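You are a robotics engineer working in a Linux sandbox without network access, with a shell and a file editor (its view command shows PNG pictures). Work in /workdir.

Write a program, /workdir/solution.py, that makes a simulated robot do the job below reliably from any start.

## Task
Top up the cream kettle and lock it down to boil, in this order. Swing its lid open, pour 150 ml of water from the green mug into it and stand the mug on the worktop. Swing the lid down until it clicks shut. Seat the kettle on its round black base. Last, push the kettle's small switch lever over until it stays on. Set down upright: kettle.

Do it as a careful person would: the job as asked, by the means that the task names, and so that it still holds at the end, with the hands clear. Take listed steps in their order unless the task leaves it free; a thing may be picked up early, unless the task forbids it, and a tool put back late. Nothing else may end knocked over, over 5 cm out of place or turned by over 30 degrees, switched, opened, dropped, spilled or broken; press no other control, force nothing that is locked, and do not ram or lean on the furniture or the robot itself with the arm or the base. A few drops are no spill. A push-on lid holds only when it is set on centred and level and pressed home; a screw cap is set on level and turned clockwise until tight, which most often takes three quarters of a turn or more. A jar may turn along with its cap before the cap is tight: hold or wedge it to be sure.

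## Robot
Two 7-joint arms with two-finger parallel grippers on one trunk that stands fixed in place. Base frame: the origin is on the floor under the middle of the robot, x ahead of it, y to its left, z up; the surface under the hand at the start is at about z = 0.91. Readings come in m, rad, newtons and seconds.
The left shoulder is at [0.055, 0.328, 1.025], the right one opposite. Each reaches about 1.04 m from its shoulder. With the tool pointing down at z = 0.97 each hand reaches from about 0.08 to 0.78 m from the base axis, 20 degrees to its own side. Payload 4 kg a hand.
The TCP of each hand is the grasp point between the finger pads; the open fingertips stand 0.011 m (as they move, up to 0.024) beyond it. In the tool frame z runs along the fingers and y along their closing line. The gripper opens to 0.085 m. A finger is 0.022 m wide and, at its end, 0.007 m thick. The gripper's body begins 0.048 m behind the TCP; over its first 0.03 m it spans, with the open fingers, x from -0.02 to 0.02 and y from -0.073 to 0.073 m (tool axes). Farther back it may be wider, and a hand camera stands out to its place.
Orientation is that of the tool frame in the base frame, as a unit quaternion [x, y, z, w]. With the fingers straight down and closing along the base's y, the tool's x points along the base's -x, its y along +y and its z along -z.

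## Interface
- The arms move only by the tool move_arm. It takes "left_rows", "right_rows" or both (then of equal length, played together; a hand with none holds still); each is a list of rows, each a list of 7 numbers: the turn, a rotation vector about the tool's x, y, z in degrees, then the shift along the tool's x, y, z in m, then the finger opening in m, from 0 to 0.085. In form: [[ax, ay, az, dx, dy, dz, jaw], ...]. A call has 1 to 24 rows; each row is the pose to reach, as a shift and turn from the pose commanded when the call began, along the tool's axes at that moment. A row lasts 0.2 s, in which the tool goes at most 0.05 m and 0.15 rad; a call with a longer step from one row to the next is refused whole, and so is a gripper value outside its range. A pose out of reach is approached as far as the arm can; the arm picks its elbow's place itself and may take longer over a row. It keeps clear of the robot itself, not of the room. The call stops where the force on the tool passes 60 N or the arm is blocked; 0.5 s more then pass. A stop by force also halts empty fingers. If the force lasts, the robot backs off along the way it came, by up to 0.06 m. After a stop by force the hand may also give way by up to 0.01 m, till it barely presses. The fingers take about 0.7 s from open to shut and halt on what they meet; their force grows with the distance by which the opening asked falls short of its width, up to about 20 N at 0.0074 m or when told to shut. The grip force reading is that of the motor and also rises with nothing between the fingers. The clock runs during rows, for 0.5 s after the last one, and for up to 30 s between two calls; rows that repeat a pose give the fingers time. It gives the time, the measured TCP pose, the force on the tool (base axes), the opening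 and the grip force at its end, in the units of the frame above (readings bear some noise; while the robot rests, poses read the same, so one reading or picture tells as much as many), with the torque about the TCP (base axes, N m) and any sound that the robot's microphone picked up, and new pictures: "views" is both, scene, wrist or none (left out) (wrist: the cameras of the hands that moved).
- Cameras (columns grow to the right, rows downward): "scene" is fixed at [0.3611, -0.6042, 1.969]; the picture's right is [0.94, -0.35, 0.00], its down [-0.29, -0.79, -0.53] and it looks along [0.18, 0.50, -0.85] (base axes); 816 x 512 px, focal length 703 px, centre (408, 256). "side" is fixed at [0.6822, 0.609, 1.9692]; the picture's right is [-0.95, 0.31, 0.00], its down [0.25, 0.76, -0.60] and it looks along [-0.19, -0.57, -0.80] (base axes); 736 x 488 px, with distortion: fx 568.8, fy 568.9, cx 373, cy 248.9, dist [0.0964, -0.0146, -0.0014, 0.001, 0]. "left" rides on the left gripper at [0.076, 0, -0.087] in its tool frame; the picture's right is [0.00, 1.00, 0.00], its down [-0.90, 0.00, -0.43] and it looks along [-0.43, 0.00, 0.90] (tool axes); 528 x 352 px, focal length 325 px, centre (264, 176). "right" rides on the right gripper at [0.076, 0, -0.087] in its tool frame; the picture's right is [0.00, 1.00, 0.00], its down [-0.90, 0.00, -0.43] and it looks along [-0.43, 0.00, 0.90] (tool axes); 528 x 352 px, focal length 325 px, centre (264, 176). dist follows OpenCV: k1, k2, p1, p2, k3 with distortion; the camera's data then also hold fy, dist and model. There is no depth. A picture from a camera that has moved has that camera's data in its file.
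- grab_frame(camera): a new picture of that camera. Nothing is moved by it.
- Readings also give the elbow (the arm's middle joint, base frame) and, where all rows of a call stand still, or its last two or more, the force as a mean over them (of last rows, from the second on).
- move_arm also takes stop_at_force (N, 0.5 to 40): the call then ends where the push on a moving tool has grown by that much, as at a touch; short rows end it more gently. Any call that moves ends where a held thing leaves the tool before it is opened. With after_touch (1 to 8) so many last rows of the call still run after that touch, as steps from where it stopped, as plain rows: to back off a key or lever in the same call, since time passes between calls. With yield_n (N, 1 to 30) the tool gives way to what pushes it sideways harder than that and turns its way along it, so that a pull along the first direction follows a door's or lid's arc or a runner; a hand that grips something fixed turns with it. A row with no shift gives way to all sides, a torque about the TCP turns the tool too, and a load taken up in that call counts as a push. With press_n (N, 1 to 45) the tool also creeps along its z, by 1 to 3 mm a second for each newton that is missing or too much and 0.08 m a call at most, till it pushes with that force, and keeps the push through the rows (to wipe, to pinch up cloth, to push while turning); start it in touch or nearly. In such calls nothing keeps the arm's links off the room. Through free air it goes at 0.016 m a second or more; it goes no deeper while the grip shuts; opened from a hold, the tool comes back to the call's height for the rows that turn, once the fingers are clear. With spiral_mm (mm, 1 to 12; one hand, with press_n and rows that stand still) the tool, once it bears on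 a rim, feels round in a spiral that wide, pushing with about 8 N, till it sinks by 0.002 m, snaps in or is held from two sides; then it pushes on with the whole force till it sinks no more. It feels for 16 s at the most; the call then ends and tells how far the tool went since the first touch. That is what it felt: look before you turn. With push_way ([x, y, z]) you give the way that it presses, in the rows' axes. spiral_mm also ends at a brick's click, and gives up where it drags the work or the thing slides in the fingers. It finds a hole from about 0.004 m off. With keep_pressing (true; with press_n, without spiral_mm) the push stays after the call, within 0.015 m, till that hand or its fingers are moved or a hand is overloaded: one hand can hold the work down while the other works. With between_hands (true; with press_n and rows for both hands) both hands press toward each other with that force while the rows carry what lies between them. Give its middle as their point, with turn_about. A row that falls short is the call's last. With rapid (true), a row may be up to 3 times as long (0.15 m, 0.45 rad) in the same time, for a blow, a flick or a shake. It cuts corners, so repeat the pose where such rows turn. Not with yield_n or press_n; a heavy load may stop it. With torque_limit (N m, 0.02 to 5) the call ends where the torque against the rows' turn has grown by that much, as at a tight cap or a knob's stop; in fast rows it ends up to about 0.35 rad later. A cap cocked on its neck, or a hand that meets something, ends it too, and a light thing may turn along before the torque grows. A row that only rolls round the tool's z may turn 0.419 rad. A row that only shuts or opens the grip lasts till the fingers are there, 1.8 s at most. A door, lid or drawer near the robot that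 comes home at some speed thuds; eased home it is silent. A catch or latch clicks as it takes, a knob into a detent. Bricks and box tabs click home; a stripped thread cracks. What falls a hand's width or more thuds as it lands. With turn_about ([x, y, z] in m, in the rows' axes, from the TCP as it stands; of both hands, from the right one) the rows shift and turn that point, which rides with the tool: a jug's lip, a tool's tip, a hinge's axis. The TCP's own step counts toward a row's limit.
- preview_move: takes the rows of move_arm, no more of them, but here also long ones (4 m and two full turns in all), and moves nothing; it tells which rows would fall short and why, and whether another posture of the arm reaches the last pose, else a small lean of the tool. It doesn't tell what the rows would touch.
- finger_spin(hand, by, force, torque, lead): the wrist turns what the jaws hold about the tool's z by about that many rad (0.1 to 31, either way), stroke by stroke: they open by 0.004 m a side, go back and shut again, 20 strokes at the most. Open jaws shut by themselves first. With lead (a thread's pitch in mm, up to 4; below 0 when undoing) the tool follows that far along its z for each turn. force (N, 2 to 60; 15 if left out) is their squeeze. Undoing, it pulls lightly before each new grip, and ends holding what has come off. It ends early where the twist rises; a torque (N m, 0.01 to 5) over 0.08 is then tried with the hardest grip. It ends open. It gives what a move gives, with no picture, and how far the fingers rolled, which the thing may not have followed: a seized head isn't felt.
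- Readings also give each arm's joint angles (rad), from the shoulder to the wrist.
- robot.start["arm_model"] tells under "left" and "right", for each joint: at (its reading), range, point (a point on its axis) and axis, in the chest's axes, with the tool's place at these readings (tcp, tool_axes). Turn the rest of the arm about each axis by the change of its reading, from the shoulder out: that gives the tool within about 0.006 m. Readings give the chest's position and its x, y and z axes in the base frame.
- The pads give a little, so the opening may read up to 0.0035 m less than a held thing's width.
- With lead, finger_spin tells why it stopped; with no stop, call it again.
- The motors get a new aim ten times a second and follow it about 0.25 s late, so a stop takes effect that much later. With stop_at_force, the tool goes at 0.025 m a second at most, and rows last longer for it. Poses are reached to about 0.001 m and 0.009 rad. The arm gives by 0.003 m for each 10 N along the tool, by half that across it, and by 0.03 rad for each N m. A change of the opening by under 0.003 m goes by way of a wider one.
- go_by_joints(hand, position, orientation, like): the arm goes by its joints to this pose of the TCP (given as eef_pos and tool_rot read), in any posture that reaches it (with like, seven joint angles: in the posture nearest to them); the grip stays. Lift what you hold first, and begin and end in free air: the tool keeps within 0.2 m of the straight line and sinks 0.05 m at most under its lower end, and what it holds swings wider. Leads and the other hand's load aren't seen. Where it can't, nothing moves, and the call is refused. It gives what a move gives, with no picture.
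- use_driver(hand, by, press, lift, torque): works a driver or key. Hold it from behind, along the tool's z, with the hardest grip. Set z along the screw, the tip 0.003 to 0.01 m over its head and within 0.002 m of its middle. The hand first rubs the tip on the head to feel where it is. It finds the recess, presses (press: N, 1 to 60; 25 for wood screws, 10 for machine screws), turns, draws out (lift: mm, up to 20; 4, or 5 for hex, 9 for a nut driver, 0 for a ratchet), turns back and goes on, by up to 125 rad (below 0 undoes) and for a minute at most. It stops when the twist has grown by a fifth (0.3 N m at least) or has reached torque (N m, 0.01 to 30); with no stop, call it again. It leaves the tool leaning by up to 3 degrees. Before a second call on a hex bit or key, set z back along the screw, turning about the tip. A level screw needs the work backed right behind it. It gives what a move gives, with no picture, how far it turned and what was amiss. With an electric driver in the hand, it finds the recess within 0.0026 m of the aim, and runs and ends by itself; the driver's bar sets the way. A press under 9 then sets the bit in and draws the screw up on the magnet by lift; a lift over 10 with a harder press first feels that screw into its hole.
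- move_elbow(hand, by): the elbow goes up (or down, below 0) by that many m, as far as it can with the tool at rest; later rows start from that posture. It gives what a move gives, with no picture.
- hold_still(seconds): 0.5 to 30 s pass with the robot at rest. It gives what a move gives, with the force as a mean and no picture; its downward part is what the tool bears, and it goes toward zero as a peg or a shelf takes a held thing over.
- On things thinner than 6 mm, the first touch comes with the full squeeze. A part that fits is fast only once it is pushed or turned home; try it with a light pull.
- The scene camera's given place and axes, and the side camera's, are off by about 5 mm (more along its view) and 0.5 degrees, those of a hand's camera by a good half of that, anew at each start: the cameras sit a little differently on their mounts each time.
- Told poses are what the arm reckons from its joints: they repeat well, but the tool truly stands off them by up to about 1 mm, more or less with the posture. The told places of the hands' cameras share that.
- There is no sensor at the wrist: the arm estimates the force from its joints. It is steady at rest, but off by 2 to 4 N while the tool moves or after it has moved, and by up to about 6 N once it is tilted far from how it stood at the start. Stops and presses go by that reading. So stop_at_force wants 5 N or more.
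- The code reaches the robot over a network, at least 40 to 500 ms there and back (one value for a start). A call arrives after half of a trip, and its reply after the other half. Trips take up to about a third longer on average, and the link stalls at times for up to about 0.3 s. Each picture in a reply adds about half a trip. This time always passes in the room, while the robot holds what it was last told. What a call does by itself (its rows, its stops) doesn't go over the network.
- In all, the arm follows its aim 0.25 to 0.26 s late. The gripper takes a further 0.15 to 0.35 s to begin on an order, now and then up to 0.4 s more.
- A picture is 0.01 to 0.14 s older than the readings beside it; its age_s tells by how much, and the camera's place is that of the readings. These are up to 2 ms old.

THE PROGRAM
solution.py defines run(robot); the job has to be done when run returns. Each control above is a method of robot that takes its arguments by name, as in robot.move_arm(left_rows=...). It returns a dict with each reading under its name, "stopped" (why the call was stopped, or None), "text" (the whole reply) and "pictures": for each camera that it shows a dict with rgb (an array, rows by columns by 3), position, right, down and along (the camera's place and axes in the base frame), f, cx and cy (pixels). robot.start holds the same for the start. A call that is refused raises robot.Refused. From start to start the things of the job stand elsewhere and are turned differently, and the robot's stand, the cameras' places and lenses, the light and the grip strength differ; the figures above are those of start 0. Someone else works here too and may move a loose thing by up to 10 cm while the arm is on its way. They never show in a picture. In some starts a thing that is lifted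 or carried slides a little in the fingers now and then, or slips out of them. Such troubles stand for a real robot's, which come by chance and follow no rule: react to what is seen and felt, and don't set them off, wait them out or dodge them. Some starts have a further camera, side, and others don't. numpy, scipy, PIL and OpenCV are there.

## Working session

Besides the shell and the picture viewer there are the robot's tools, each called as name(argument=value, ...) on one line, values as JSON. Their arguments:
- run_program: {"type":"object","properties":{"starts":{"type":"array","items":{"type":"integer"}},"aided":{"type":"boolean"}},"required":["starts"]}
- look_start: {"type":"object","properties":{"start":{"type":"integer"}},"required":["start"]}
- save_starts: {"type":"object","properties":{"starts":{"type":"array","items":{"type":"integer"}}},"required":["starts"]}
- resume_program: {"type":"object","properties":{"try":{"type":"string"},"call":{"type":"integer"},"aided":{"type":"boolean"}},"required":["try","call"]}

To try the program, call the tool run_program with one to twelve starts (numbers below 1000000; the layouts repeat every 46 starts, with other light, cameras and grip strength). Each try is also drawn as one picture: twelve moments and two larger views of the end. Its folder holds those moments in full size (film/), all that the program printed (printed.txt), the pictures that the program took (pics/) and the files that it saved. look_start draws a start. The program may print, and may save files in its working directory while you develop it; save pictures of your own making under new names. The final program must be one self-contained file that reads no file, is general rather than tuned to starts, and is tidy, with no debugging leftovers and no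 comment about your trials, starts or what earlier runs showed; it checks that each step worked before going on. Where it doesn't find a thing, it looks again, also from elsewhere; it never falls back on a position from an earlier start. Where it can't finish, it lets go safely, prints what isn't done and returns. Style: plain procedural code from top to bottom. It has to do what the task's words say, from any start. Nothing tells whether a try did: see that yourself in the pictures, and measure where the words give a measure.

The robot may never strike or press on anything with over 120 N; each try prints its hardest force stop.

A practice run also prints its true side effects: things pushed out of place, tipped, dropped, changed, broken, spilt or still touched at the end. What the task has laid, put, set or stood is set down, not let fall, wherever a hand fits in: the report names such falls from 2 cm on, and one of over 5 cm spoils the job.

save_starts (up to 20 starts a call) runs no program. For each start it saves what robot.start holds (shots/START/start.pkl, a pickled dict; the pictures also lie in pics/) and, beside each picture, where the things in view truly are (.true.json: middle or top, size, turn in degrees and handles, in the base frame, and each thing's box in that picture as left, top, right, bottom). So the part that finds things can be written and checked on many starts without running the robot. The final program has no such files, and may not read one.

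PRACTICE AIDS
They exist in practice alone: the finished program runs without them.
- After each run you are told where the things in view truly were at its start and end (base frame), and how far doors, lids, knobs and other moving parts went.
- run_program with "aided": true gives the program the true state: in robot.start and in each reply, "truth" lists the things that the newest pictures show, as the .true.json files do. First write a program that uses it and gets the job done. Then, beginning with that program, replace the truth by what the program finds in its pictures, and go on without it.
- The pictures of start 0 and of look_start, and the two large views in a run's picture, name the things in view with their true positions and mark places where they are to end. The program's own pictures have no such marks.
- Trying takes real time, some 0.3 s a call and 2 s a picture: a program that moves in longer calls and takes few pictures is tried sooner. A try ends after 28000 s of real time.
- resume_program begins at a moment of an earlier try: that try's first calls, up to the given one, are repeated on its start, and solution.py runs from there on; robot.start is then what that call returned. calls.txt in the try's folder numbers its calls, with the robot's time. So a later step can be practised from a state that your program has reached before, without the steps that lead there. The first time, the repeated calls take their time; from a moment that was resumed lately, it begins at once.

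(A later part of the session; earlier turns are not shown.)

```bash
cd /workdir; cat dev/src/60_plan.py
```

```text
# ---------------------------------------------------------------- ways to do each step
# A grip is a tool pose in the frame of the thing that is gripped. Each planner gives the plans that one hand
# can carry out; a path begins with a far and a near place to look from, followed by the grip.

def new_plan(path, cost=0.0, **details):
    return SimpleNamespace(path=path, cost=cost, **details)


def cheapest(plans):
    return min(plans, key=lambda plan: plan.cost, default=new_plan([], np.inf))


def supposing(bot, **things):
    """The state as it would be if the things named stood as given, or were gone."""
    return changed(bot, things={name: pose for name, pose in {**bot.things, **things}.items() if pose is not None})


def best_plan(bot, planner, *arguments, **things):
    """The cheapest plan of either hand, the other one resting, if the things named stood as given."""
    plans = []
    for hand in HANDS:
        plans += planner(changed(supposing(bot, **things), joints={**bot.rest, hand: bot.joints[hand]}), hand, *arguments)
    return cheapest(plans)


def way_in(pose, distance):
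    return [raised(backed(pose, distance + 0.03), 0.06), backed(pose, distance), pose]


def rooms_along(poses, balls, solids):
    return room_for(solids, apply(np.array([poses[0], *in_steps(poses, 0.03, 0.2)]), balls[:, :3]), balls[:, 3])


def passage_cost(poses, balls, solids, room=0.012):
    """What it costs to move a thing through the poses, keeping that much room unless it has less to begin with."""
    rooms = rooms_along(poses, balls, solids)
    spare = rooms.min() - min(room, rooms[0] - 0.004)
    return 2 * np.exp(-spare / 0.02) if spare > 0 else np.inf


def plan_view(bot, hand, target, distance):
    """Hold the hand's camera over a point."""
    plans = [new_plan([looking_at(target, course, np.radians(pitch), distance)], abs(pitch - 75) / 30)
             for course in degrees_range(0, 330, 30) for pitch in (55, 75)]
    return rate(bot, hand, plans, surroundings(bot, hand), JAW_OPEN)


def plan_lid(bot, hand, first, last):
    """Swing the lid by its knob, which pivots between the finger pads, from one angle to the other."""
    kettle, angles = bot.things["kettle"], np.linspace(first, last, 13)
    plans = []
    for course, shut, opened in itertools.product(degrees_range(0, 330, 30), (64, 90, 116), (64, 90, 116)):
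        pitches = np.radians(np.interp(angles, [0, LID_OPEN], [shut, opened]))
        arc = [lid_pose(kettle, angle) @ backed(tool_pose(KNOB, course, pitch), 0.0155)
               for angle, pitch in zip(angles, pitches)]
        plans.append(new_plan(way_in(arc[0], 0.05) + arc[1:-1] + way_in(arc[-1], 0.05)[::-1], 0.3 * abs(np.sin(course))))
    return rate(bot, hand, plans, surroundings(bot, hand, "kettle"), 0.045, kettle_solids(kettle, LID_OPEN))


def plan_slide(bot, hand, goal):
    """Slide and turn the kettle on the worktop by the top of its handle, or draw it nearer by its knob."""
    kettle = bot.things["kettle"]
    shift, short_way = place(goal) - place(kettle), wrap(yaw_of(goal) - yaw_of(kettle))
    pitches = (30, 50) if bot.lid else (55, 80, 105)
    grips = [(make_pose([0.092, 0, 0.181], AHEAD * np.radians(lean)) @ tool_pose(0 * UP, np.pi, np.radians(pitch), roll),
              abs(lean) / 80 + abs(pitch - 80) / 100)
             for pitch, lean, roll in itertools.product(pitches, (-40, -20, 0, 20, 40), (0, np.pi))]
    if not bot.lid and abs(short_way) < 0.3 and shift @ axis(kettle, 0) < 0:
        grips += [(backed(tool_pose(KNOB, course, np.radians(pitch)), 0.0165), 3.0)
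                  for course in degrees_range(-60, 60, 30) for pitch in (50, 64)]
    plans = []
    for turn in short_way + 2 * np.pi * np.array([-1, 0, 1]):
        if abs(turn) < np.radians(220):
            way = np.array([make_pose(place(kettle) + share * shift, UP * (yaw_of(kettle) + share * turn))
                            for share in np.linspace(0, 1, 11)])
            passage = passage_cost(way, kettle_balls(), things_solids(bot, "kettle"))
            plans += [new_plan([*way_in(kettle @ grip, 0.06), *way[1:-1] @ grip, *way_in(goal @ grip, 0.06)[::-1]],
                               cost + passage, thing="kettle", goal=goal) for grip, cost in grips]
    return rate(bot, hand, plans, surroundings(bot, hand, "kettle"), 0.05)


def mug_grip(course, pitch):
    return tool_pose([0, 0, np.interp(pitch, np.radians([20, 50]), [0.060, 0.074])], course, pitch)


@functools.cache
def courses_past_handle(pitch):
    """The courses along which the open hand can go round the mug's body."""
    return [course for course in degrees_range(-180, 165, 15)
            if rooms_along([backed(mug_grip(course, pitch), back) for back in (0, 0.02, 0.04, 0.06)],
                           hand_balls(JAW_OPEN), mug_solids(np.eye(4))[1:]).min() > 0.005]


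def plan_mug_shift(bot, hand, goal):
    """Stand the mug elsewhere, lifting it no higher than it must."""
    mug, plans = bot.things["mug"], []
    cost, lift = min((passage_cost([raised(mug, lift), raised(goal, lift)], mug_balls(), things_solids(bot, "mug")) + number,
                      lift) for number, lift in enumerate((0.015, 0.045)))
    for pitch in np.radians([35, 50, 65, 80]):
        for course in courses_past_handle(pitch):
            grip = mug_grip(course, pitch)
            up, down = ([*way_in(pose @ grip, 0.07), raised(pose @ grip, lift)] for pose in (mug, goal))
            plans.append(new_plan(up + down[::-1], cost, thing="mug", grip=grip, lift=lift, goal=goal))
    return rate(bot, hand, plans, surroundings(bot, hand, "mug"), JAW_OPEN)


def pouring_pose(kettle, direction, lip_bearing, tilt):
    """The mug tipped in a direction over the lip that lies at a bearing from its handle.

    Both its lip and its foot stay low over the kettle's mouth, since a slow trickle runs down its outside.
    """
    tilts = np.radians([0, 25, 45, 60, 72])
    ahead = np.interp(tilt, tilts, [0.010, 0.014, 0.019, 0.017, 0.019])
    foot = np.interp(tilt, tilts, [0.030, 0.018, 0.007, 0.008, 0.009])
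    lip = apply(kettle, UP * (KETTLE_RIM_Z + foot + MUG_HEIGHT * np.cos(tilt))) + ahead * heading(direction)
    return (make_pose(lip, UP * direction) @ make_pose(turn=LEFT * tilt)
            @ make_pose([-MUG_RADIUS, 0, -MUG_HEIGHT], -UP * lip_bearing))


def plan_pour(bot, hand):
    """Take the mug round its body from the side and tip it into the open kettle, between the fingers."""
    mug, kettle = bot.things["mug"], bot.things["kettle"]
    solids = surroundings(bot, hand, "mug", "kettle") + kettle_solids(kettle, LID_OPEN)
    picks, tips, plans = [], [], []
    for course in courses_past_handle(POUR_PITCH):
        grip = mug_grip(course, POUR_PITCH)
        picks.append(new_plan(way_in(mug @ grip, 0.07) + [raised(mug @ grip, MUG_LIFT)], course=course, grip=grip))
    picks = rate(bot, hand, picks, solids, JAW_OPEN)
    for side, aside in itertools.product(degrees_range(-45, 45, 15), degrees_range(-30, 30, 10)) if picks else ():
        direction = yaw_of(kettle) + side / 2 + aside
        path = [pouring_pose(kettle, direction, side, tilt) @ mug_grip(0, POUR_PITCH)
                for tilt in np.radians([80, 60, 45, 25, 0])]
        tips.append(new_plan(path, direction=direction, side=side))
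    tips = [tip for tip in rate(bot, hand, tips, solids, JAW_OPEN)
            if shoulder_strain(bot.arm[hand], tip.path, np.eye(4), MUG_MASS).max() < 0.95]
    for pick, tip in itertools.product(picks, tips):
        lip = pick.course + tip.side
        if abs(wrap(lip)) > np.radians(69):
            plans.append(changed(pick, path=pick.path + tip.path[::-1], direction=tip.direction, lip=lip,
                                 cost=pick.cost + tip.cost + 0.3 * abs(wrap(tip.direction - lip - yaw_of(mug)))))
    in_the_way = things_solids(bot, "mug", "kettle") + lid_solids(kettle, LID_OPEN)
    plans = [changed(plan, cost=passage_cost(plan.path[3:] @ np.linalg.inv(plan.grip), mug_balls(), in_the_way))
             for plan in sorted(plans, key=lambda plan: plan.cost)[:60]]
    return rate(bot, hand, plans, solids, JAW_OPEN)


def plan_press(bot, hand):
    """Push the lever's paddle down with the tips of the shut fingers."""
    kettle = bot.things["kettle"]
    lever = kettle @ make_pose(turn=UP * LEVER_BEARING)
    plans = []
    for aside, pitch in itertools.product(degrees_range(-90, 90, 30), np.radians([35, 50, 65])):
        tip = tool_pose(LEVER_PADDLE, np.pi + aside, pitch)
        touch = lever @ tip @ make_pose([0.011, 0, -fingertip(0)])
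        near = raised(backed(touch, 0.03), 0.015)
        path = [raised(backed(near, 0.05), 0.05), near, raised(touch, 0.012), touch]
        if rooms_along(path, palm_balls(0), kettle_solids(kettle, 0)).min() > 0.012:
            plans.append(new_plan(path, 0.2 * abs(aside) + abs(pitch - np.radians(50))))
    return rate(bot, hand, plans, surroundings(bot, hand, "kettle", "base"), 0, kettle_solids(kettle, 0))


def hook_grip(side, roll):
    """Both fingers through the handle, to be spread; rolled, they bear against the handle's top and the body."""
    rise = HOOK_RISE * roll / HOOK_ROLL
    return make_pose([0.091, 0.005 * side, 0.110 + rise], LEFT * roll) @ pose_along(0 * UP, side * LEFT, AHEAD)


def seat_pose(bot, yaw):
    return standing(*place(bot.things["base"])[:2], yaw, BASE_SEAT_Z)


def lever_costs(bot):
    """For each way that the kettle may face on its base, how hard the lever is to reach."""
    return {yaw: best_plan(bot, plan_press, kettle=seat_pose(bot, yaw), mug=None).cost
            for yaw in degrees_range(0, 340, 20)}


def carrying_way(bot, yaw, height):
    """The kettle's way to its base at a height over the worktop, straight or bowed round what stands near."""
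    kettle, seat, in_the_way = bot.things["kettle"], seat_pose(bot, yaw), things_solids(bot, "kettle", "base")
    seated_body = np.array([[0, 0, 0.025, 0.086], [0, 0, 0.155, 0.078]])
    room = min(0.012, rooms_along([seat], seated_body, in_the_way)[0])
    shift, turn = place(seat) - place(kettle), wrap(yaw - yaw_of(kettle))
    ways = []
    for bow in (0, -0.2, 0.2):
        middle = place(kettle) + 0.6 * shift + bow * np.cross(UP, shift)
        stations = np.array([standing(*at[:2], yaw_of(kettle) + share * turn, height)
                             for at, share in ((place(kettle), 0), (middle, 0.6), (place(seat), 1))])
        ways.append(new_plan(stations, abs(bow) + 4 * height + passage_cost(stations, kettle_balls(), in_the_way, room)))
        if ways[0].cost < 4 * height + 0.2:
            break
    return cheapest(ways)


def plan_carry(bot, hand, levers):
    """Carry the kettle by its handle to the base, and turn it so that the lever can be reached there."""
    kettle, plans = bot.things["kettle"], []
    yaws = [yaw for yaw in levers if np.isfinite(levers[yaw]) and abs(wrap(yaw - yaw_of(kettle))) < np.radians(150)]
    seats = [seat_pose(bot, yaw) for yaw in yaws]
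    for side in (-1, 1):
        slack, bearing_grip = hook_grip(side, 0), hook_grip(side, HOOK_ROLL)
        lifting, *strains = shoulder_strain(bot.arm[hand], [kettle, *seats], slack, KETTLE_MASS)
        if lifting > 0.94 and off_seat(bot, kettle) > BASE_RADIUS:
            continue
        for yaw, seat, strain in zip(yaws, seats, strains):
            for height in [height for height, limit in ((CARRY_HEIGHT, 1.2), (0.125, 0.92)) if strain < limit]:
                way = carrying_way(bot, yaw, height)
                path = [*way_in(kettle @ slack, 0.06), *way.path @ bearing_grip, *way_in(seat @ slack, 0.06)[::-1]]
                plans.append(new_plan(path, way.cost + 0.5 * levers[yaw] + 8 * max(0, strain - 0.92), side=side, yaw=yaw))
    return rate(bot, hand, plans, surroundings(bot, hand, "kettle"), 0.06)


# ---------------------------------------------------------------- where to put things

def free_spots(bot, name, wished, turn, count):
    """The poses nearest to the wished x, y and yaw at which the kettle or the mug stands free on the worktop."""
    balls, border = (kettle_balls(), 0.11) if name == "kettle" else (mug_balls(), 0.07)
    solids, corner = things_solids(bot, name), np.linalg.inv(bot.things["kitchen"])
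    shifts = np.arange(-6, 7) * 0.055
    changes = np.array(list(itertools.product(shifts, shifts, {0, -turn, turn})))
    spots = []
    for change in sorted(changes, key=lambda change: np.linalg.norm(change * [1, 1, 0.2])):
        spot = standing(*(wished + change))
        depth, across, _ = apply(corner, place(spot))
        if depth > border and SINK[0, 1] + border < across < -border and rooms_along([spot], balls, solids)[0] > 0.03:
            spots.append(spot)
        if len(spots) == count:
            break
    return spots


def first_good(options, good):
    """The first option that costs less than good, which grows as the search goes on; else the cheapest."""
    seen = []
    for option in options:
        seen.append(option)
        if cheapest(seen).cost < good + 0.1 * len(seen):
            break
    return cheapest(seen)


def filling_places(bot, levers, count):
    """Places for the kettle, its present one first, each with the cost of filling it there and carrying it off."""
    for number, kettle in enumerate([bot.things["kettle"], *free_spots(bot, "kettle", HANDY_KETTLE, 0.26, count)]):
        cost = best_plan(bot, plan_pour, kettle=kettle).cost + (number > 0)
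        if np.isfinite(cost):
            cost += best_plan(bot, plan_lid, 0, LID_OPEN, kettle=kettle).cost
            cost += 0.4 * min(best_plan(bot, plan_carry, levers, kettle=kettle).cost, 5)
        yield new_plan([], cost, goal=kettle)


def mug_shifts(bot, levers):
    """Ways to stand the mug where it is easier to pour from, each with the cost of the filling that follows."""
    for spot in free_spots(bot, "mug", HANDY_MUG, 0.4, 30):
        plan = best_plan(bot, plan_mug_shift, spot)
        if plan.cost < 5:
            filling = first_good(filling_places(supposing(bot, mug=spot), levers, 4), 6)
            yield changed(plan, cost=0.3 * plan.cost + 0.7 + filling.cost)


def slides_toward(bot, goal):
    """The slide that brings the kettle to the goal, then those from whose end a second one does."""
    yield best_plan(bot, plan_slide, goal)
    for spot in free_spots(bot, "kettle", TURNING_PLACE, 0, 6):
        for turn in degrees_range(0, 330, 30):
            stop = standing(*place(spot)[:2], yaw_of(bot.things["kettle"]) + turn)
            plan = best_plan(bot, plan_slide, stop)
            if np.isfinite(plan.cost):
                yield changed(plan, cost=plan.cost + min(best_plan(bot, plan_slide, goal, kettle=stop).cost, 8))


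def move_before_filling(bot):
    """The next move of the mug or the kettle that the filling calls for, or None."""
    levers = lever_costs(bot)
    filling = first_good(filling_places(bot, levers, 12), 6)
    if filling.cost > 7:
        shift = first_good(mug_shifts(bot, levers), 7.5)
        if shift.cost < filling.cost:
            return shift
    if filling.goal is not bot.things["kettle"]:
        slide = first_good(slides_toward(bot, filling.goal), 3.5)
        if np.isfinite(slide.cost):
            return slide
    return None


def slides_for_carrying(bot, levers):
    """Slides of the kettle, each with the cost of carrying it to its base afterwards."""
    for spot in free_spots(bot, "kettle", HANDY_KETTLE, 0.4, 24):
        cost = best_plan(bot, plan_carry, levers, kettle=spot, mug=None).cost
        if np.isfinite(cost):
            hindrance = min(best_plan(bot, plan_carry, levers, kettle=spot).cost - cost, 2)
            slide = best_plan(bot, plan_slide, spot)
            yield changed(slide, cost=cost + 0.4 * (hindrance + slide.cost))


def shifts_for_carrying(bot, levers):
    """Shifts of the mug, each with the cost of carrying the kettle to its base afterwards."""
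    mug = bot.things["mug"]
    for spot in free_spots(bot, "mug", (*place(mug)[:2], yaw_of(mug)), 0, 120)[3::3]:
        cost = best_plan(bot, plan_carry, levers, mug=spot).cost
        if np.isfinite(cost):
            shift = best_plan(bot, plan_mug_shift, spot)
            yield changed(shift, cost=cost + 0.4 * shift.cost)


def move_before_carrying(bot):
    """The next move of the kettle or the mug that the carrying calls for, or None."""
    levers = lever_costs(bot)
    at_once, unhindered = (best_plan(bot, plan_carry, levers, mug=mug).cost for mug in (bot.things["mug"], None))
    if unhindered > 4:
        slide = first_good(slides_for_carrying(bot, levers), 3.6)
        if slide.cost < unhindered - 0.3:
            return slide
    if at_once > max(4, unhindered + 1):
        shift = first_good(shifts_for_carrying(bot, levers), unhindered + 0.9)
        if shift.cost < at_once:
            return shift
    return None
```

```bash
cd /workdir; cat dev/src/70_job.py
```

```text
# ---------------------------------------------------------------- taking hold and letting go

def begin(bot, plan, name):
    """Bring a plan's hand to the first pose of its path."""
    if not np.isfinite(plan.cost):
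        raise Setback(f"neither hand can get at the {name}")
    rest(bot, other_hand(plan.hand))
    set_jaw(bot, plan.hand, plan.jaw)
    travel(bot, plan.hand, plan.joints)


def inspect(bot, name):
    """Look at a thing from near by, unless it has not moved since that was last done."""
    if name not in bot.seen_close:
        plan = best_plan(bot, plan_view, place(bot.things[name]), 0.32 if name == "base" else 0.48)
        begin(bot, plan, name)
        look(bot, plan.hand, name)


def reach(bot, plan, name):
    """Bring the hand to a plan's grip, looking on the way; gives the path, moved along with the thing."""
    planned = bot.things[name]
    begin(bot, plan, name)
    for stop in (1, 2):
        look(bot, plan.hand, name)
        distance, angle = gap_between(planned, bot.things[name])
        if distance > 0.025 or angle > 0.25:
            raise Setback(f"the {name} is not where it was")
        path = bot.things[name] @ np.linalg.inv(planned) @ plan.path
        bot.plan = plan
        if feel(bot, plan.hand, [path[stop]], 12):
            raise Setback(f"the hand met something on its way to the {name}")
    return path


def check_hold(bot, part, width):
    if abs(bot.width[bot.plan.hand] - width) > 0.005:
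        raise Setback(f"the {part} is not between the fingers")


def pinch(bot, part, width):
    set_jaw(bot, bot.plan.hand, 0)
    check_hold(bot, part, width)


def let_go(bot):
    """Free the fingers of the hand that is at work, and draw it back."""
    plan, bot.plan = bot.plan, None
    if plan:
        set_jaw(bot, plan.hand, plan.jaw)
        glide(bot, plan.hand, way_in(bot.aim[plan.hand], 0.06)[1::-1], speed=0.08)


def stand_back(bot):
    let_go(bot)
    for hand in HANDS:
        rest(bot, hand)


# ---------------------------------------------------------------- the mug

def take_mug(bot, plan):
    """Grip the mug where it stands; gives the grip as it turned out, and the water in the mug."""
    reach(bot, plan, "mug")
    pinch(bot, "mug", 2 * MUG_RADIUS)
    grip, water = gauge(bot, plan.hand, plan.grip)
    bot.things["mug"] = standing(*place(bot.tool[plan.hand] @ np.linalg.inv(grip))[:2], yaw_of(bot.things["mug"]))
    return grip, water


def carry_mug(bot, poses, grip):
    """Move the mug gently through the poses."""
    hand = bot.plan.hand
    steps = in_steps([bot.aim[hand] @ np.linalg.inv(grip), *poses], 0.001, 0.006)
    shares = np.linspace(0, 1, len(steps) // 12 + 4)[1:]
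    eased = (len(steps) - 1) * np.sin(shares * np.pi / 2) ** 2
    glide(bot, hand, [steps[round(number)] @ grip for number in eased], speed=0.24, spin=0.72)
    check_hold(bot, "mug", 2 * MUG_RADIUS)


def stand_mug(bot, spot, grip):
    """Lower the mug until it stands at the spot, however it now sits in the fingers."""
    hand = bot.plan.hand
    carry_mug(bot, [raised(spot, 0.015)], grip)
    with contextlib.suppress(Setback):
        grip, _ = gauge(bot, hand, grip)
    if not feel(bot, hand, [raised(spot, 0.004) @ grip], 8):
        feel(bot, hand, [raised(spot, -0.003) @ grip], 6, speed=0.006)
    bot.things["mug"] = spot


def shift_mug(bot, plan):
    grip, _ = take_mug(bot, plan)
    spot = bot.things["mug"]
    try:
        carry_mug(bot, [raised(spot, plan.lift)], grip)
        carry_mug(bot, [raised(plan.goal, plan.lift)], grip)
        spot = plan.goal
    finally:
        check_hold(bot, "mug", 2 * MUG_RADIUS)
        stand_mug(bot, spot, grip)


def tilt_that_keeps(water):
    """The tilt at which so many millilitres stay in the mug."""
    return np.radians(np.interp(water, [0, 11, 36, 65, 94, 125, 181, 200, 320], [88, 80, 74, 69, 64, 59, 50, 46, 15]))


def tip_mug(bot, grip, water, keep):
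    """Tip the mug over the kettle in one even pour, till it keeps about so much of its water, and right it."""
    plan = bot.plan
    brim, last = tilt_that_keeps(water), tilt_that_keeps(keep) + POUR_LEAD
    steady = min(brim + 0.14, last)
    rows = np.cumsum([0, 2, brim / 0.08, 5, (last - steady) / 0.032 + 0.1, 3, (last - 0.3) / 0.135, 3, 2])
    tilts = np.interp(np.arange(1, rows[-1] + 1), rows, [0, 0.06, brim - 0.175, steady, last, last, 0.3, 0.05, 0])
    poses = [pouring_pose(bot.things["kettle"], plan.direction, plan.lip, tilt) @ grip for tilt in tilts]
    for part in np.split(poses, [int(rows[2])]):
        if play(bot, plan.hand, part):
            raise Setback("the pouring was stopped")


def pour(bot):
    plan = best_plan(bot, plan_pour)
    if plan.cost > 5.5 and rearrange(bot, move_before_filling(bot)):
        return
    inspect(bot, "kettle")
    grip, water = take_mug(bot, plan)
    spot, keep = bot.things["mug"], water + bot.poured - WANTED_ML
    way = [raised(spot, MUG_LIFT), pouring_pose(bot.things["kettle"], plan.direction, plan.lip, 0)]
    try:
        carry_mug(bot, way[:1], grip)
        watch(bot, "kettle")
        carry_mug(bot, way[1:], grip)
        for _ in range(4):
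            pause(bot, 1.5)
            grip, water = gauge(bot, plan.hand, grip)
            bot.poured = WANTED_ML + keep - water
            if bot.poured > WANTED_ML - SPARE_ML:
                break
            carry_mug(bot, way[1:], grip)
            tip_mug(bot, grip, water, keep)
    finally:
        check_hold(bot, "mug", 2 * MUG_RADIUS)
        carry_mug(bot, way[:1], grip)
        stand_mug(bot, spot, grip)


# ---------------------------------------------------------------- the kettle

def slide_kettle(bot, plan):
    path = reach(bot, plan, "kettle")
    pinch(bot, "kettle", HANDLE_WIDTH)
    bot.seen_close.discard("kettle")
    drift = np.linspace(place(path[2]) - place(plan.path[2]), 0 * UP, len(path) - 4)
    way = np.array(path[2:-2])
    way[:, :3, 3] = place(np.array(plan.path[2:-2])) + drift
    glide(bot, plan.hand, way[1:], speed=0.05, spin=0.4)
    bot.things["kettle"] = plan.goal


def rearrange(bot, move):
    """Make the move, if there is one; tells whether there was."""
    if move:
        (slide_kettle if move.thing == "kettle" else shift_mug)(bot, move)
    return bool(move)


def swing_lid(bot, angle):
    plan = best_plan(bot, plan_lid, bot.lid, angle)
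    path = reach(bot, plan, "kettle")
    pinch(bot, "lid's knob", KNOB_WIDTH)
    glide(bot, plan.hand, path[3:-3], speed=0.05, spin=0.5)
    feel(bot, plan.hand, [path[-3]], 12, speed=0.01)
    check_hold(bot, "lid's knob", KNOB_WIDTH)
    if angle > 0:
        bot.clicks = 0
    let_go(bot)
    look(bot, plan.hand, "kettle")


def open_lid(bot):
    if not rearrange(bot, move_before_filling(bot)):
        swing_lid(bot, LID_OPEN + LID_OVERRUN)


def shut_lid(bot):
    """Swing the lid down; one that is down without having clicked is raised again first."""
    swing_lid(bot, -LID_OVERRUN if bot.lid else LID_OPEN + LID_OVERRUN)


def hooking_poses(kettle, side):
    """The tool's poses from the slack fingers in the handle to those that just bear the kettle."""
    return [kettle @ hook_grip(side, roll) for roll in np.linspace(0, HOOK_ROLL, 5)]


def seat_kettle(bot):
    if rearrange(bot, move_before_carrying(bot)):
        return
    inspect(bot, "base")
    plan = best_plan(bot, plan_carry, lever_costs(bot))
    path = reach(bot, plan, "kettle")
    hand, spot, way = plan.hand, bot.things["kettle"], [path[3], *plan.path[4:6]]
    set_jaw(bot, hand, JAW_OPEN)
    unladen = bot.force[hand][2]
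    try:
        glide(bot, hand, [*hooking_poses(spot, plan.side), way[0]], speed=0.025, spin=0.15)
        if unladen - bot.force[hand][2] < 6:
            raise Setback("the kettle does not hang on the fingers")
        watch(bot, "base")
        glide(bot, hand, way[1:], speed=0.07, spin=0.3)
        spot = seat_pose(bot, plan.yaw)
    finally:
        lowering = hooking_poses(spot, plan.side)[::-1]
        glide(bot, hand, [raised(lowering[0], place(bot.aim[hand])[2] - place(lowering[0])[2])], speed=0.07, spin=0.3)
        glide(bot, hand, lowering, speed=0.015, spin=0.15)
        bot.things["kettle"] = spot
    let_go(bot)
    look(bot, hand, "kettle")


def switch_on(bot):
    plan = best_plan(bot, plan_press)
    path = reach(bot, plan, "kettle")
    feel(bot, plan.hand, [raised(path[3], -0.016)], 12, speed=0.01)
    glide(bot, plan.hand, path[2::-1], speed=0.06)
    bot.plan = None
    look(bot, plan.hand, "kettle")


# ---------------------------------------------------------------- the job

def steps_left(bot):
    """The parts of the job that are not done, in their order."""
    filled = bot.poured > WANTED_ML - SPARE_ML
    seated = {"kettle", "base"} <= bot.seen_close and off_seat(bot, bot.things["kettle"]) < 0.006
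    steps = [("open the lid", open_lid, filled or bot.lid),
             ("pour the water", pour, filled),
             ("shut the lid", shut_lid, filled and not bot.lid and bot.clicks),
             ("seat the kettle", seat_kettle, seated),
             ("switch it on", switch_on, bot.lever)]
    return [(words, step) for words, step, done in steps if not done]


def run(robot):
    bot = wake(robot)
    tries = collections.Counter()
    while True:
        words, step = "look at the worktop", None
        try:
            stand_back(bot)
            survey(bot)
            if not steps_left(bot):
                print(f"Done, with {bot.poured:.0f} ml poured.")
                return
            words, step = steps_left(bot)[0]
            if tries[words] < TRIES:
                step(bot)
        except (Setback, robot.Refused) as trouble:
            print(f"Could not {words}: {trouble}")
        tries[words] += 1
        if tries[words] > TRIES:
            print("Not done:", ", ".join(words for words, _ in steps_left(bot)))
            return
```

```bash
cd /workdir; cat dev/stub.py dev/dbg.py dev/spyrun.py dev/gl.py dev/cam.py dev/level.py
```

```text
# ---- development only: vision by truth
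_sys.path.insert(0,'/workdir/dev')
def off_seat(bot,k): return np.linalg.norm((place(k)-place(bot.things['base']))[:2])
def _state(bot):
    bot.lid=LID_OPEN*(TRUTH['kettle lid']['now']>40); bot.lever=LEVER_ON*(TRUTH.get('kettle switch',{'now':0})['now']>7)
    dbg('    K',show(true_kettle()),'lid',TRUTH['kettle lid']['now'],'sw',TRUTH.get('kettle switch',{}).get('now'),'M',TRUTH['mug']['centre'],TRUTH['mug']['yaw'],TRUTH['mug']['tilt'])
def survey(bot):
    for c in bot.cameras: bot.robot.grab_frame(camera=c)
    T=true_things()
    for k in T:
        if k in bot.things and gap_between(T[k],bot.things[k])[0]>0.012: bot.seen_close.discard(k); dbg('    moved',k)
    bot.things=T; _state(bot)
def look(bot,hand,name):
    bot.robot.grab_frame(camera=hand); bot.things[name]=true_things()[name]; bot.seen_close.add(name); _state(bot)
def watch(bot,name):
    for c in bot.cameras: bot.robot.grab_frame(camera=c)
    if gap_between(true_things()[name],bot.things[name])[0]>0.012: raise Setback('moved')
def gauge(bot,hand,grip):
    import level
    c=dict(bot.robot.grab_frame(camera=hand)['pictures'][hand])
    for k in('position','right','down','along'): c[k]=np.array(c[k])
    M=bot.tool[hand]@np.linalg.inv(grip)
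    p,z,x,e,e2,im=level.fit(c,apply(M,UP*0.095)); w=(0.089+z)*np.pi*0.035**2*1e6
    dbg('    gauge',p[:3]-apply(M,UP*0.095),np.degrees(p[3:]),'ml',w,x,'truth',TRUTH['mug']['centre'],TRUTH['mug']['tilt'],'exp',apply(M,[0.019,0,0.0475]))
    return grip,w
# ---- development only
import builtins as _b, time as _time, pickle as _pickle, sys as _sys
_log=open('log.txt','w')
np.set_printoptions(suppress=True,precision=4,linewidth=200)
def dbg(*a): _b.print(*a,file=_log,flush=True)
TRUTH={}
def _things(r):
    for t in r.get('truth',None) or []:
        TRUTH[t['name']+(' top' if 'top' in t else '')]=t
class Spy:
    def __init__(s,robot):
        s.r=robot; s.start=dict(robot.start); s.t0=_time.time()
        if 'arm_model' not in s.start: dbg('no arm model'); s.start['arm_model']=_pickle.load(open('/workdir/shots/0/start.pkl','rb'))['arm_model']
        s.Refused=robot.Refused; s.n=0; s.hs=HANDS; _things(robot.start); s.last=robot.start
    def __getattr__(s,name):
        def call(**k):
            who=[]; f=_sys._getframe(1)
            while f and f.f_code.co_name!='run': who.append(f.f_code.co_name); f=f.f_back
            who=[w for w in who if w not in('play','glide','travel','go_to','<listcomp>','<genexpr>')][:2]
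            try: r=getattr(s.r,name)(**k)
            except s.Refused as e: dbg('  REFUSED',name,who,e); raise
            s.n+=1; _things(r)
            if name=='grab_frame':
                _pickle.dump(dict(cam=k['camera'],pic=dict(r['pictures'][k['camera']]),last={a:b for a,b in s.last.items() if a not in('pictures','truth')},truth=dict(TRUTH),fresh=[t['name'] for t in r.get('truth',None) or []],who=who),open(f"g{s.n:03d}_{k['camera']}.pkl",'wb'))
            if 't' in r:
                s.last=r
                hs=[k['hand']] if 'hand' in k else [h for h in HANDS if h+'_rows' in k] or s.hs
                s.hs=hs
                extra=[l for l in r['text'].split('\n') if not l.startswith(('left_','right_','chest','t:','left joints','right joints','stops so','hardest'))]
                for h in hs:
                    dbg(f"  #{s.n} {r['t']} ({_time.time()-s.t0:.0f}) {name[:2]} {'<'.join(who)} {h[0]}",r[h+'_eef_pos'],'F',r.get(h+'_mean force',r[h+'_ft_force']),'T',r[h+'_wrist_torque'],'w',r[h+'_gripper_width'],r[h+'_finger_force'],*(['dq',np.abs(np.array(k['like'])-r[h+'_joint angles']).max().round(2)] if 'like' in k else []),'q',np.round(r[h+'_joint angles'],2).tolist(),*extra)
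            return r
        return call
KP=np.array([[0.0315,0,0.098],[0.1251,0,0.113],[0.0616,0,0.199],[0.0359,-0.0625,0.022],[-0.0128,0,0.222]])
def true_kettle():
    T=TRUTH; M=KP.copy(); M[4]=apply(turn_about(HINGE,LEFT*np.radians(T['kettle lid']['now'])),M[4])
    P=np.array([T['kettle']['centre'],T['kettle']['handles'][0],T['kettle lid']['pivot'],T['kettle switch']['pivot'] if 'kettle switch' in T else [0,0,0],T['kettle lid']['handles'][0]])
    if abs(np.linalg.norm(P[3]-P[0])-np.linalg.norm(M[3]-M[0]))>0.0015 or abs(np.linalg.norm(P[3]-P[1])-np.linalg.norm(M[3]-M[1]))>0.0015: P=P[[0,1,2,4]];M=M[[0,1,2,4]]
    R=Rotation.align_vectors(P-P.mean(0),M-M.mean(0))[0]
    if T['kettle']['tilt']==0: R=Rotation.from_euler('z',R.as_euler('ZYX')[0])
    return make_pose(P.mean(0)-R.apply(M.mean(0)),R.as_rotvec())
def show(pose): return f"{place(pose).round(4)} ypr {Rotation.from_matrix(pose[:3,:3]).as_euler('ZYX',degrees=True).round(1)}"
def true_things():
    T=TRUTH; m=T['mug']; y=np.radians(m['yaw']); c=np.array(m['centre'])-0.019*heading(y)
    C=np.array(T['microwave power dial']['centre'])-[0.36,0.527,0]+[0.228,0.3785,0]
    mill=T['pepper mill']['centre'] if 'pepper mill' in T else C+[0.52,-0.388,0]
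    return dict(kettle=true_kettle(),mug=standing(c[0],c[1],y),base=standing(*T['kettle base top']['top'][:2]),kitchen=standing(C[0],C[1]),mill=standing(*mill[:2]))
def preload(s):
    import json
    for c in['left','right','side','scene']: _things(dict(truth=json.load(open(f'/workdir/shots/{s}/pics/000_{c}.true.json'))['things']))
_run=run; _wake=wake; PRESET={}; MAXFAIL=[2]
def wake(robot):
    bot=_wake(robot); vars(bot).update(PRESET); return bot
def print(*a,**k):
    _b.print(*a,**k); dbg('PRINT',*a)
    if str(a[0]).startswith('Could not'):
        MAXFAIL[0]-=1
        if MAXFAIL[0]<0: raise KeyboardInterrupt
def run(robot):
    try: _run(Spy(robot))
    except KeyboardInterrupt: _b.print('dev abort')
import pickle,glob,numpy as np,cv2
def grabs(run):
    out=[]
    for f in sorted(glob.glob(f'/workdir/runs/{run}/g*.pkl')):
        g=pickle.load(open(f,'rb')); g['file']=f
        for k in('position','right','down','along'): g['pic'][k]=np.array(g['pic'][k])
        out.append(g)
    return out
def gam(im,g=0.55): return (255*(im/255.)**g).astype(np.uint8)
def sheet(tiles,cols,out='/workdir/view/a.png',labels=None):
    h=max(t.shape[0] for t in tiles); w=max(t.shape[1] for t in tiles)
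    M=np.zeros((h*((len(tiles)+cols-1)//cols),w*cols,3),np.uint8)
    for k,t in enumerate(tiles):
        t=np.ascontiguousarray(t if t.ndim==3 else np.dstack([t]*3))
        if labels: cv2.putText(t,str(labels[k]),(2,14),0,0.5,(255,0,0),1)
        M[h*(k//cols):h*(k//cols)+t.shape[0],w*(k%cols):w*(k%cols)+t.shape[1]]=t
    cv2.imwrite(out,M[...,::-1])
import numpy as np, json, cv2
from PIL import Image
def load(f):
    c=json.load(open(f.replace('.png','.json')))
    for k in('position','right','down','along'): c[k]=np.array(c[k])
    c['rgb']=np.array(Image.open(f).convert('RGB')); return c
def project(c,P):
    d=np.asarray(P,float)-c['position']; z=d@c['along']; x=d@c['right']/z; y=d@c['down']/z
    if c.get('dist') is not None:
        k1,k2,p1,p2,k3=c['dist']; r=x*x+y*y; s=1+k1*r+k2*r*r+k3*r**3
        x,y=x*s+2*p1*x*y+p2*(r+2*x*x),y*s+p1*(r+2*y*y)+2*p2*x*y
    return np.stack([c['cx']+c['f']*x,c['cy']+c.get('fy',c['f'])*y],-1)
def ray(c,u,v):
    x,y=(u-c['cx'])/c['f'],(v-c['cy'])/c.get('fy',c['f'])
    if c.get('dist') is not None:
        x,y=cv2.undistortPoints(np.array([[[x,y]]],float),np.eye(3),np.array(c['dist'],float)).ravel()
    return c['along']+x*c['right']+y*c['down']
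def onplane(c,u,v,p0,n):
    d=ray(c,u,v); n=np.array(n,float); return c['position']+d*((np.array(p0)-c['position'])@n)/(d@n)
def rectify(c,o,ex,ey,xr,yr,res=3000,grid=0.01):
    xs=np.arange(xr[0],xr[1],1/res); ys=np.arange(yr[1],yr[0],-1/res)
    P=np.array(o)+xs[None,:,None]*np.array(ex)+ys[:,None,None]*np.array(ey)
    uv=project(c,P).astype(np.float32)-0.5
    im=cv2.remap(c['rgb'],uv[...,0],uv[...,1],cv2.INTER_CUBIC)
    im=(255*(im/255.)**0.7).astype(np.uint8)
    ov=im.copy()
    for g in np.arange(np.ceil(xr[0]/grid),xr[1]/grid):
        u=int(round((g*grid-xr[0])*res)); cv2.line(ov,(u,0),(u,len(ys)),(0,255,255) if g%5 else (255,0,0),1)
    for g in np.arange(np.ceil(yr[0]/grid),yr[1]/grid):
        v=int(round((yr[1]-g*grid)*res)); cv2.line(ov,(0,v),(len(xs),v),(0,255,255) if g%5 else (255,0,0),1)
    im=cv2.addWeighted(im,0.72,ov,0.28,0)
    for g in np.arange(np.ceil(xr[0]/grid),xr[1]/grid):
        if g%5==0: cv2.putText(im,f'{g*grid*1000:.0f}',(int((g*grid-xr[0])*res)+2,12),0,0.4,(255,255,0))
    for g in np.arange(np.ceil(yr[0]/grid),yr[1]/grid):
        if g%5==0: cv2.putText(im,f'{g*grid*1000:.0f}',(0,int((yr[1]-g*grid)*res)-2),0,0.4,(255,255,0))
    return im
import sys; sys.path.insert(0,'/workdir/dev')
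import numpy as np, cv2
from cam import *
from scipy import ndimage
from scipy.optimize import least_squares
from scipy.spatial.transform import Rotation
def samp(im,uv): return ndimage.map_coordinates(im,[uv[...,1]-0.5,uv[...,0]-0.5],order=1,mode='constant',cval=np.nan)
A=np.radians(np.arange(0,360,4))
def ring(p,r,z):
    R=Rotation.from_rotvec([p[3],p[4],0]); return p[:3]+R.apply(np.c_[r*np.cos(A),r*np.sin(A),z+0*A])
def torus_edge(c,p,side,R0=0.037,t=0.002):
    P=ring(p,R0,-t); T=np.roll(P,-1,0)-np.roll(P,1,0); n=np.cross(T,P-c['position']); n/=np.linalg.norm(n,axis=1)[:,None]
    return P-side*t*n
def normals(uv):
    t=np.roll(uv,-1,0)-np.roll(uv,1,0); n=np.c_[t[:,1],-t[:,0]]; n/=np.linalg.norm(n,axis=1)[:,None]
    return n*np.sign(((uv-uv.mean(0))*n).sum())
def find(im,uv,n,w,sign):
    s=np.arange(-w,w+.01,0.25); v=samp(im,uv[:,None]+s[None,:,None]*n[:,None]); g=sign*np.gradient(v,axis=1)
    ok=np.isfinite(g).all(1); i=np.nan_to_num(g).argmax(1); return uv+s[i][:,None]*n,ok
def fit(c,top=None,verbose=False,rin=0.035):
    rgb=cv2.GaussianBlur(c['rgb'].astype(np.float32),(0,0),0.8); L=np.log(rgb[...,0]+10)
    if top is None: top=c['position']+0.095*(c['along']+0.2*c['down'])
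    p=np.r_[top,0,0]
    for w in(25,15,8,4,3,2):
        if w>4:
            uv=project(c,ring(p,0.037,0)); n=normals(uv); s=np.arange(-w,w+.01,0.5); v=samp(L,uv[:,None]+s[None,:,None]*n[:,None])
            g=np.minimum(v-samp(L,uv[:,None]+(s-8)[None,:,None]*n[:,None]),v-samp(L,uv[:,None]+(s+8)[None,:,None]*n[:,None])); ok=np.isfinite(g).all(1); q=uv+s[np.nan_to_num(g).argmax(1)][:,None]*n
            f=lambda x: np.r_[((project(c,ring(x,0.037,0))-q)*n).sum(1)[ok],x[3:]*30]
        else:
            data=[]
            for side in(-1,1):
                uv=project(c,torus_edge(c,p,side) if side<0 else ring(p,0.0382,-0.0004)); n=normals(uv); q,ok=find(L,uv,n,w,-side); data.append((side,q,n,ok))
            f=lambda x: np.concatenate([((project(c,torus_edge(c,x,side) if side<0 else ring(x,0.0382,-0.0004))-q)*n).sum(1)[ok] for side,q,n,ok in data])
        r=least_squares(f,p,loss='cauchy',f_scale=max(0.5,w/5),x_scale=[1e-3]*3+[.03]*2); p=r.x
    ax=Rotation.from_rotvec([p[3],p[4],0]).apply([0,0,1])
    def water(r,z):
        P=ring(p,r,z); return P-np.outer((P[:,2]-P[:,2].mean())/ax[2],ax)
    def vis(P):
        d=P-c['position']; X=c['position']+d*(((p[:3]-c['position'])@ax)/(d@ax))[:,None]; return np.linalg.norm(X-p[:3],axis=1)<0.032
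    zs=np.arange(-0.088,-0.01,0.0002); sc=[]
    for z in zs:
        a,b=water(rin,z+0.0006),water(rin,z-0.0006); v=vis(b); d=(samp(L,project(c,a))-samp(L,project(c,b)))[v]; sc.append(np.nanmean(np.clip(d,-.2,.2)) if v.sum()>8 else 0)
    z=zs[np.nanargmax(sc)]; x=np.array([rin,z])
    for w in(4,3,2):
        uv=project(c,water(*x)); n=normals(uv); q,ok=find(L,uv,n,w,1); ok&=vis(water(*x))
        r2=least_squares(lambda x:((project(c,water(*x))-q)*n).sum(1)[ok],x,loss='cauchy',f_scale=0.5,x_scale=1e-3); x=r2.x
    im=cv2.resize(c['rgb'],None,fx=2,fy=2,interpolation=cv2.INTER_CUBIC)
    for P,col in((torus_edge(c,p,-1),(255,0,0)),(torus_edge(c,p,1),(255,0,255)),(water(rin,z),(0,0,255)),(ring(p,rin,-0.089),(255,255,0))):
        for u in project(c,P)*2: cv2.circle(im,(int(u[0]),int(u[1])),1,col,-1)
    return p,z,x,np.median(abs(r.fun)),np.median(abs(r2.fun)),im
if __name__=='__main__':
    np.set_printoptions(suppress=True,precision=4); z0=None
    for f in sys.argv[1:]:
        c=load(f); p,z,x,e,e2,im=fit(c); z0=z if z0 is None else z0
        print(f[-12:],p[:3],np.degrees(p[3:]).round(1),'level',round(0.095+z,4),'free r,z',x+[0,0.095],'res',round(e,2),round(e2,2),'poured',round((z0-z)*np.pi*0.035**2*1e6,1))
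        Image.fromarray(im).save('/workdir/view/lv_'+f.split('/')[-1])
```

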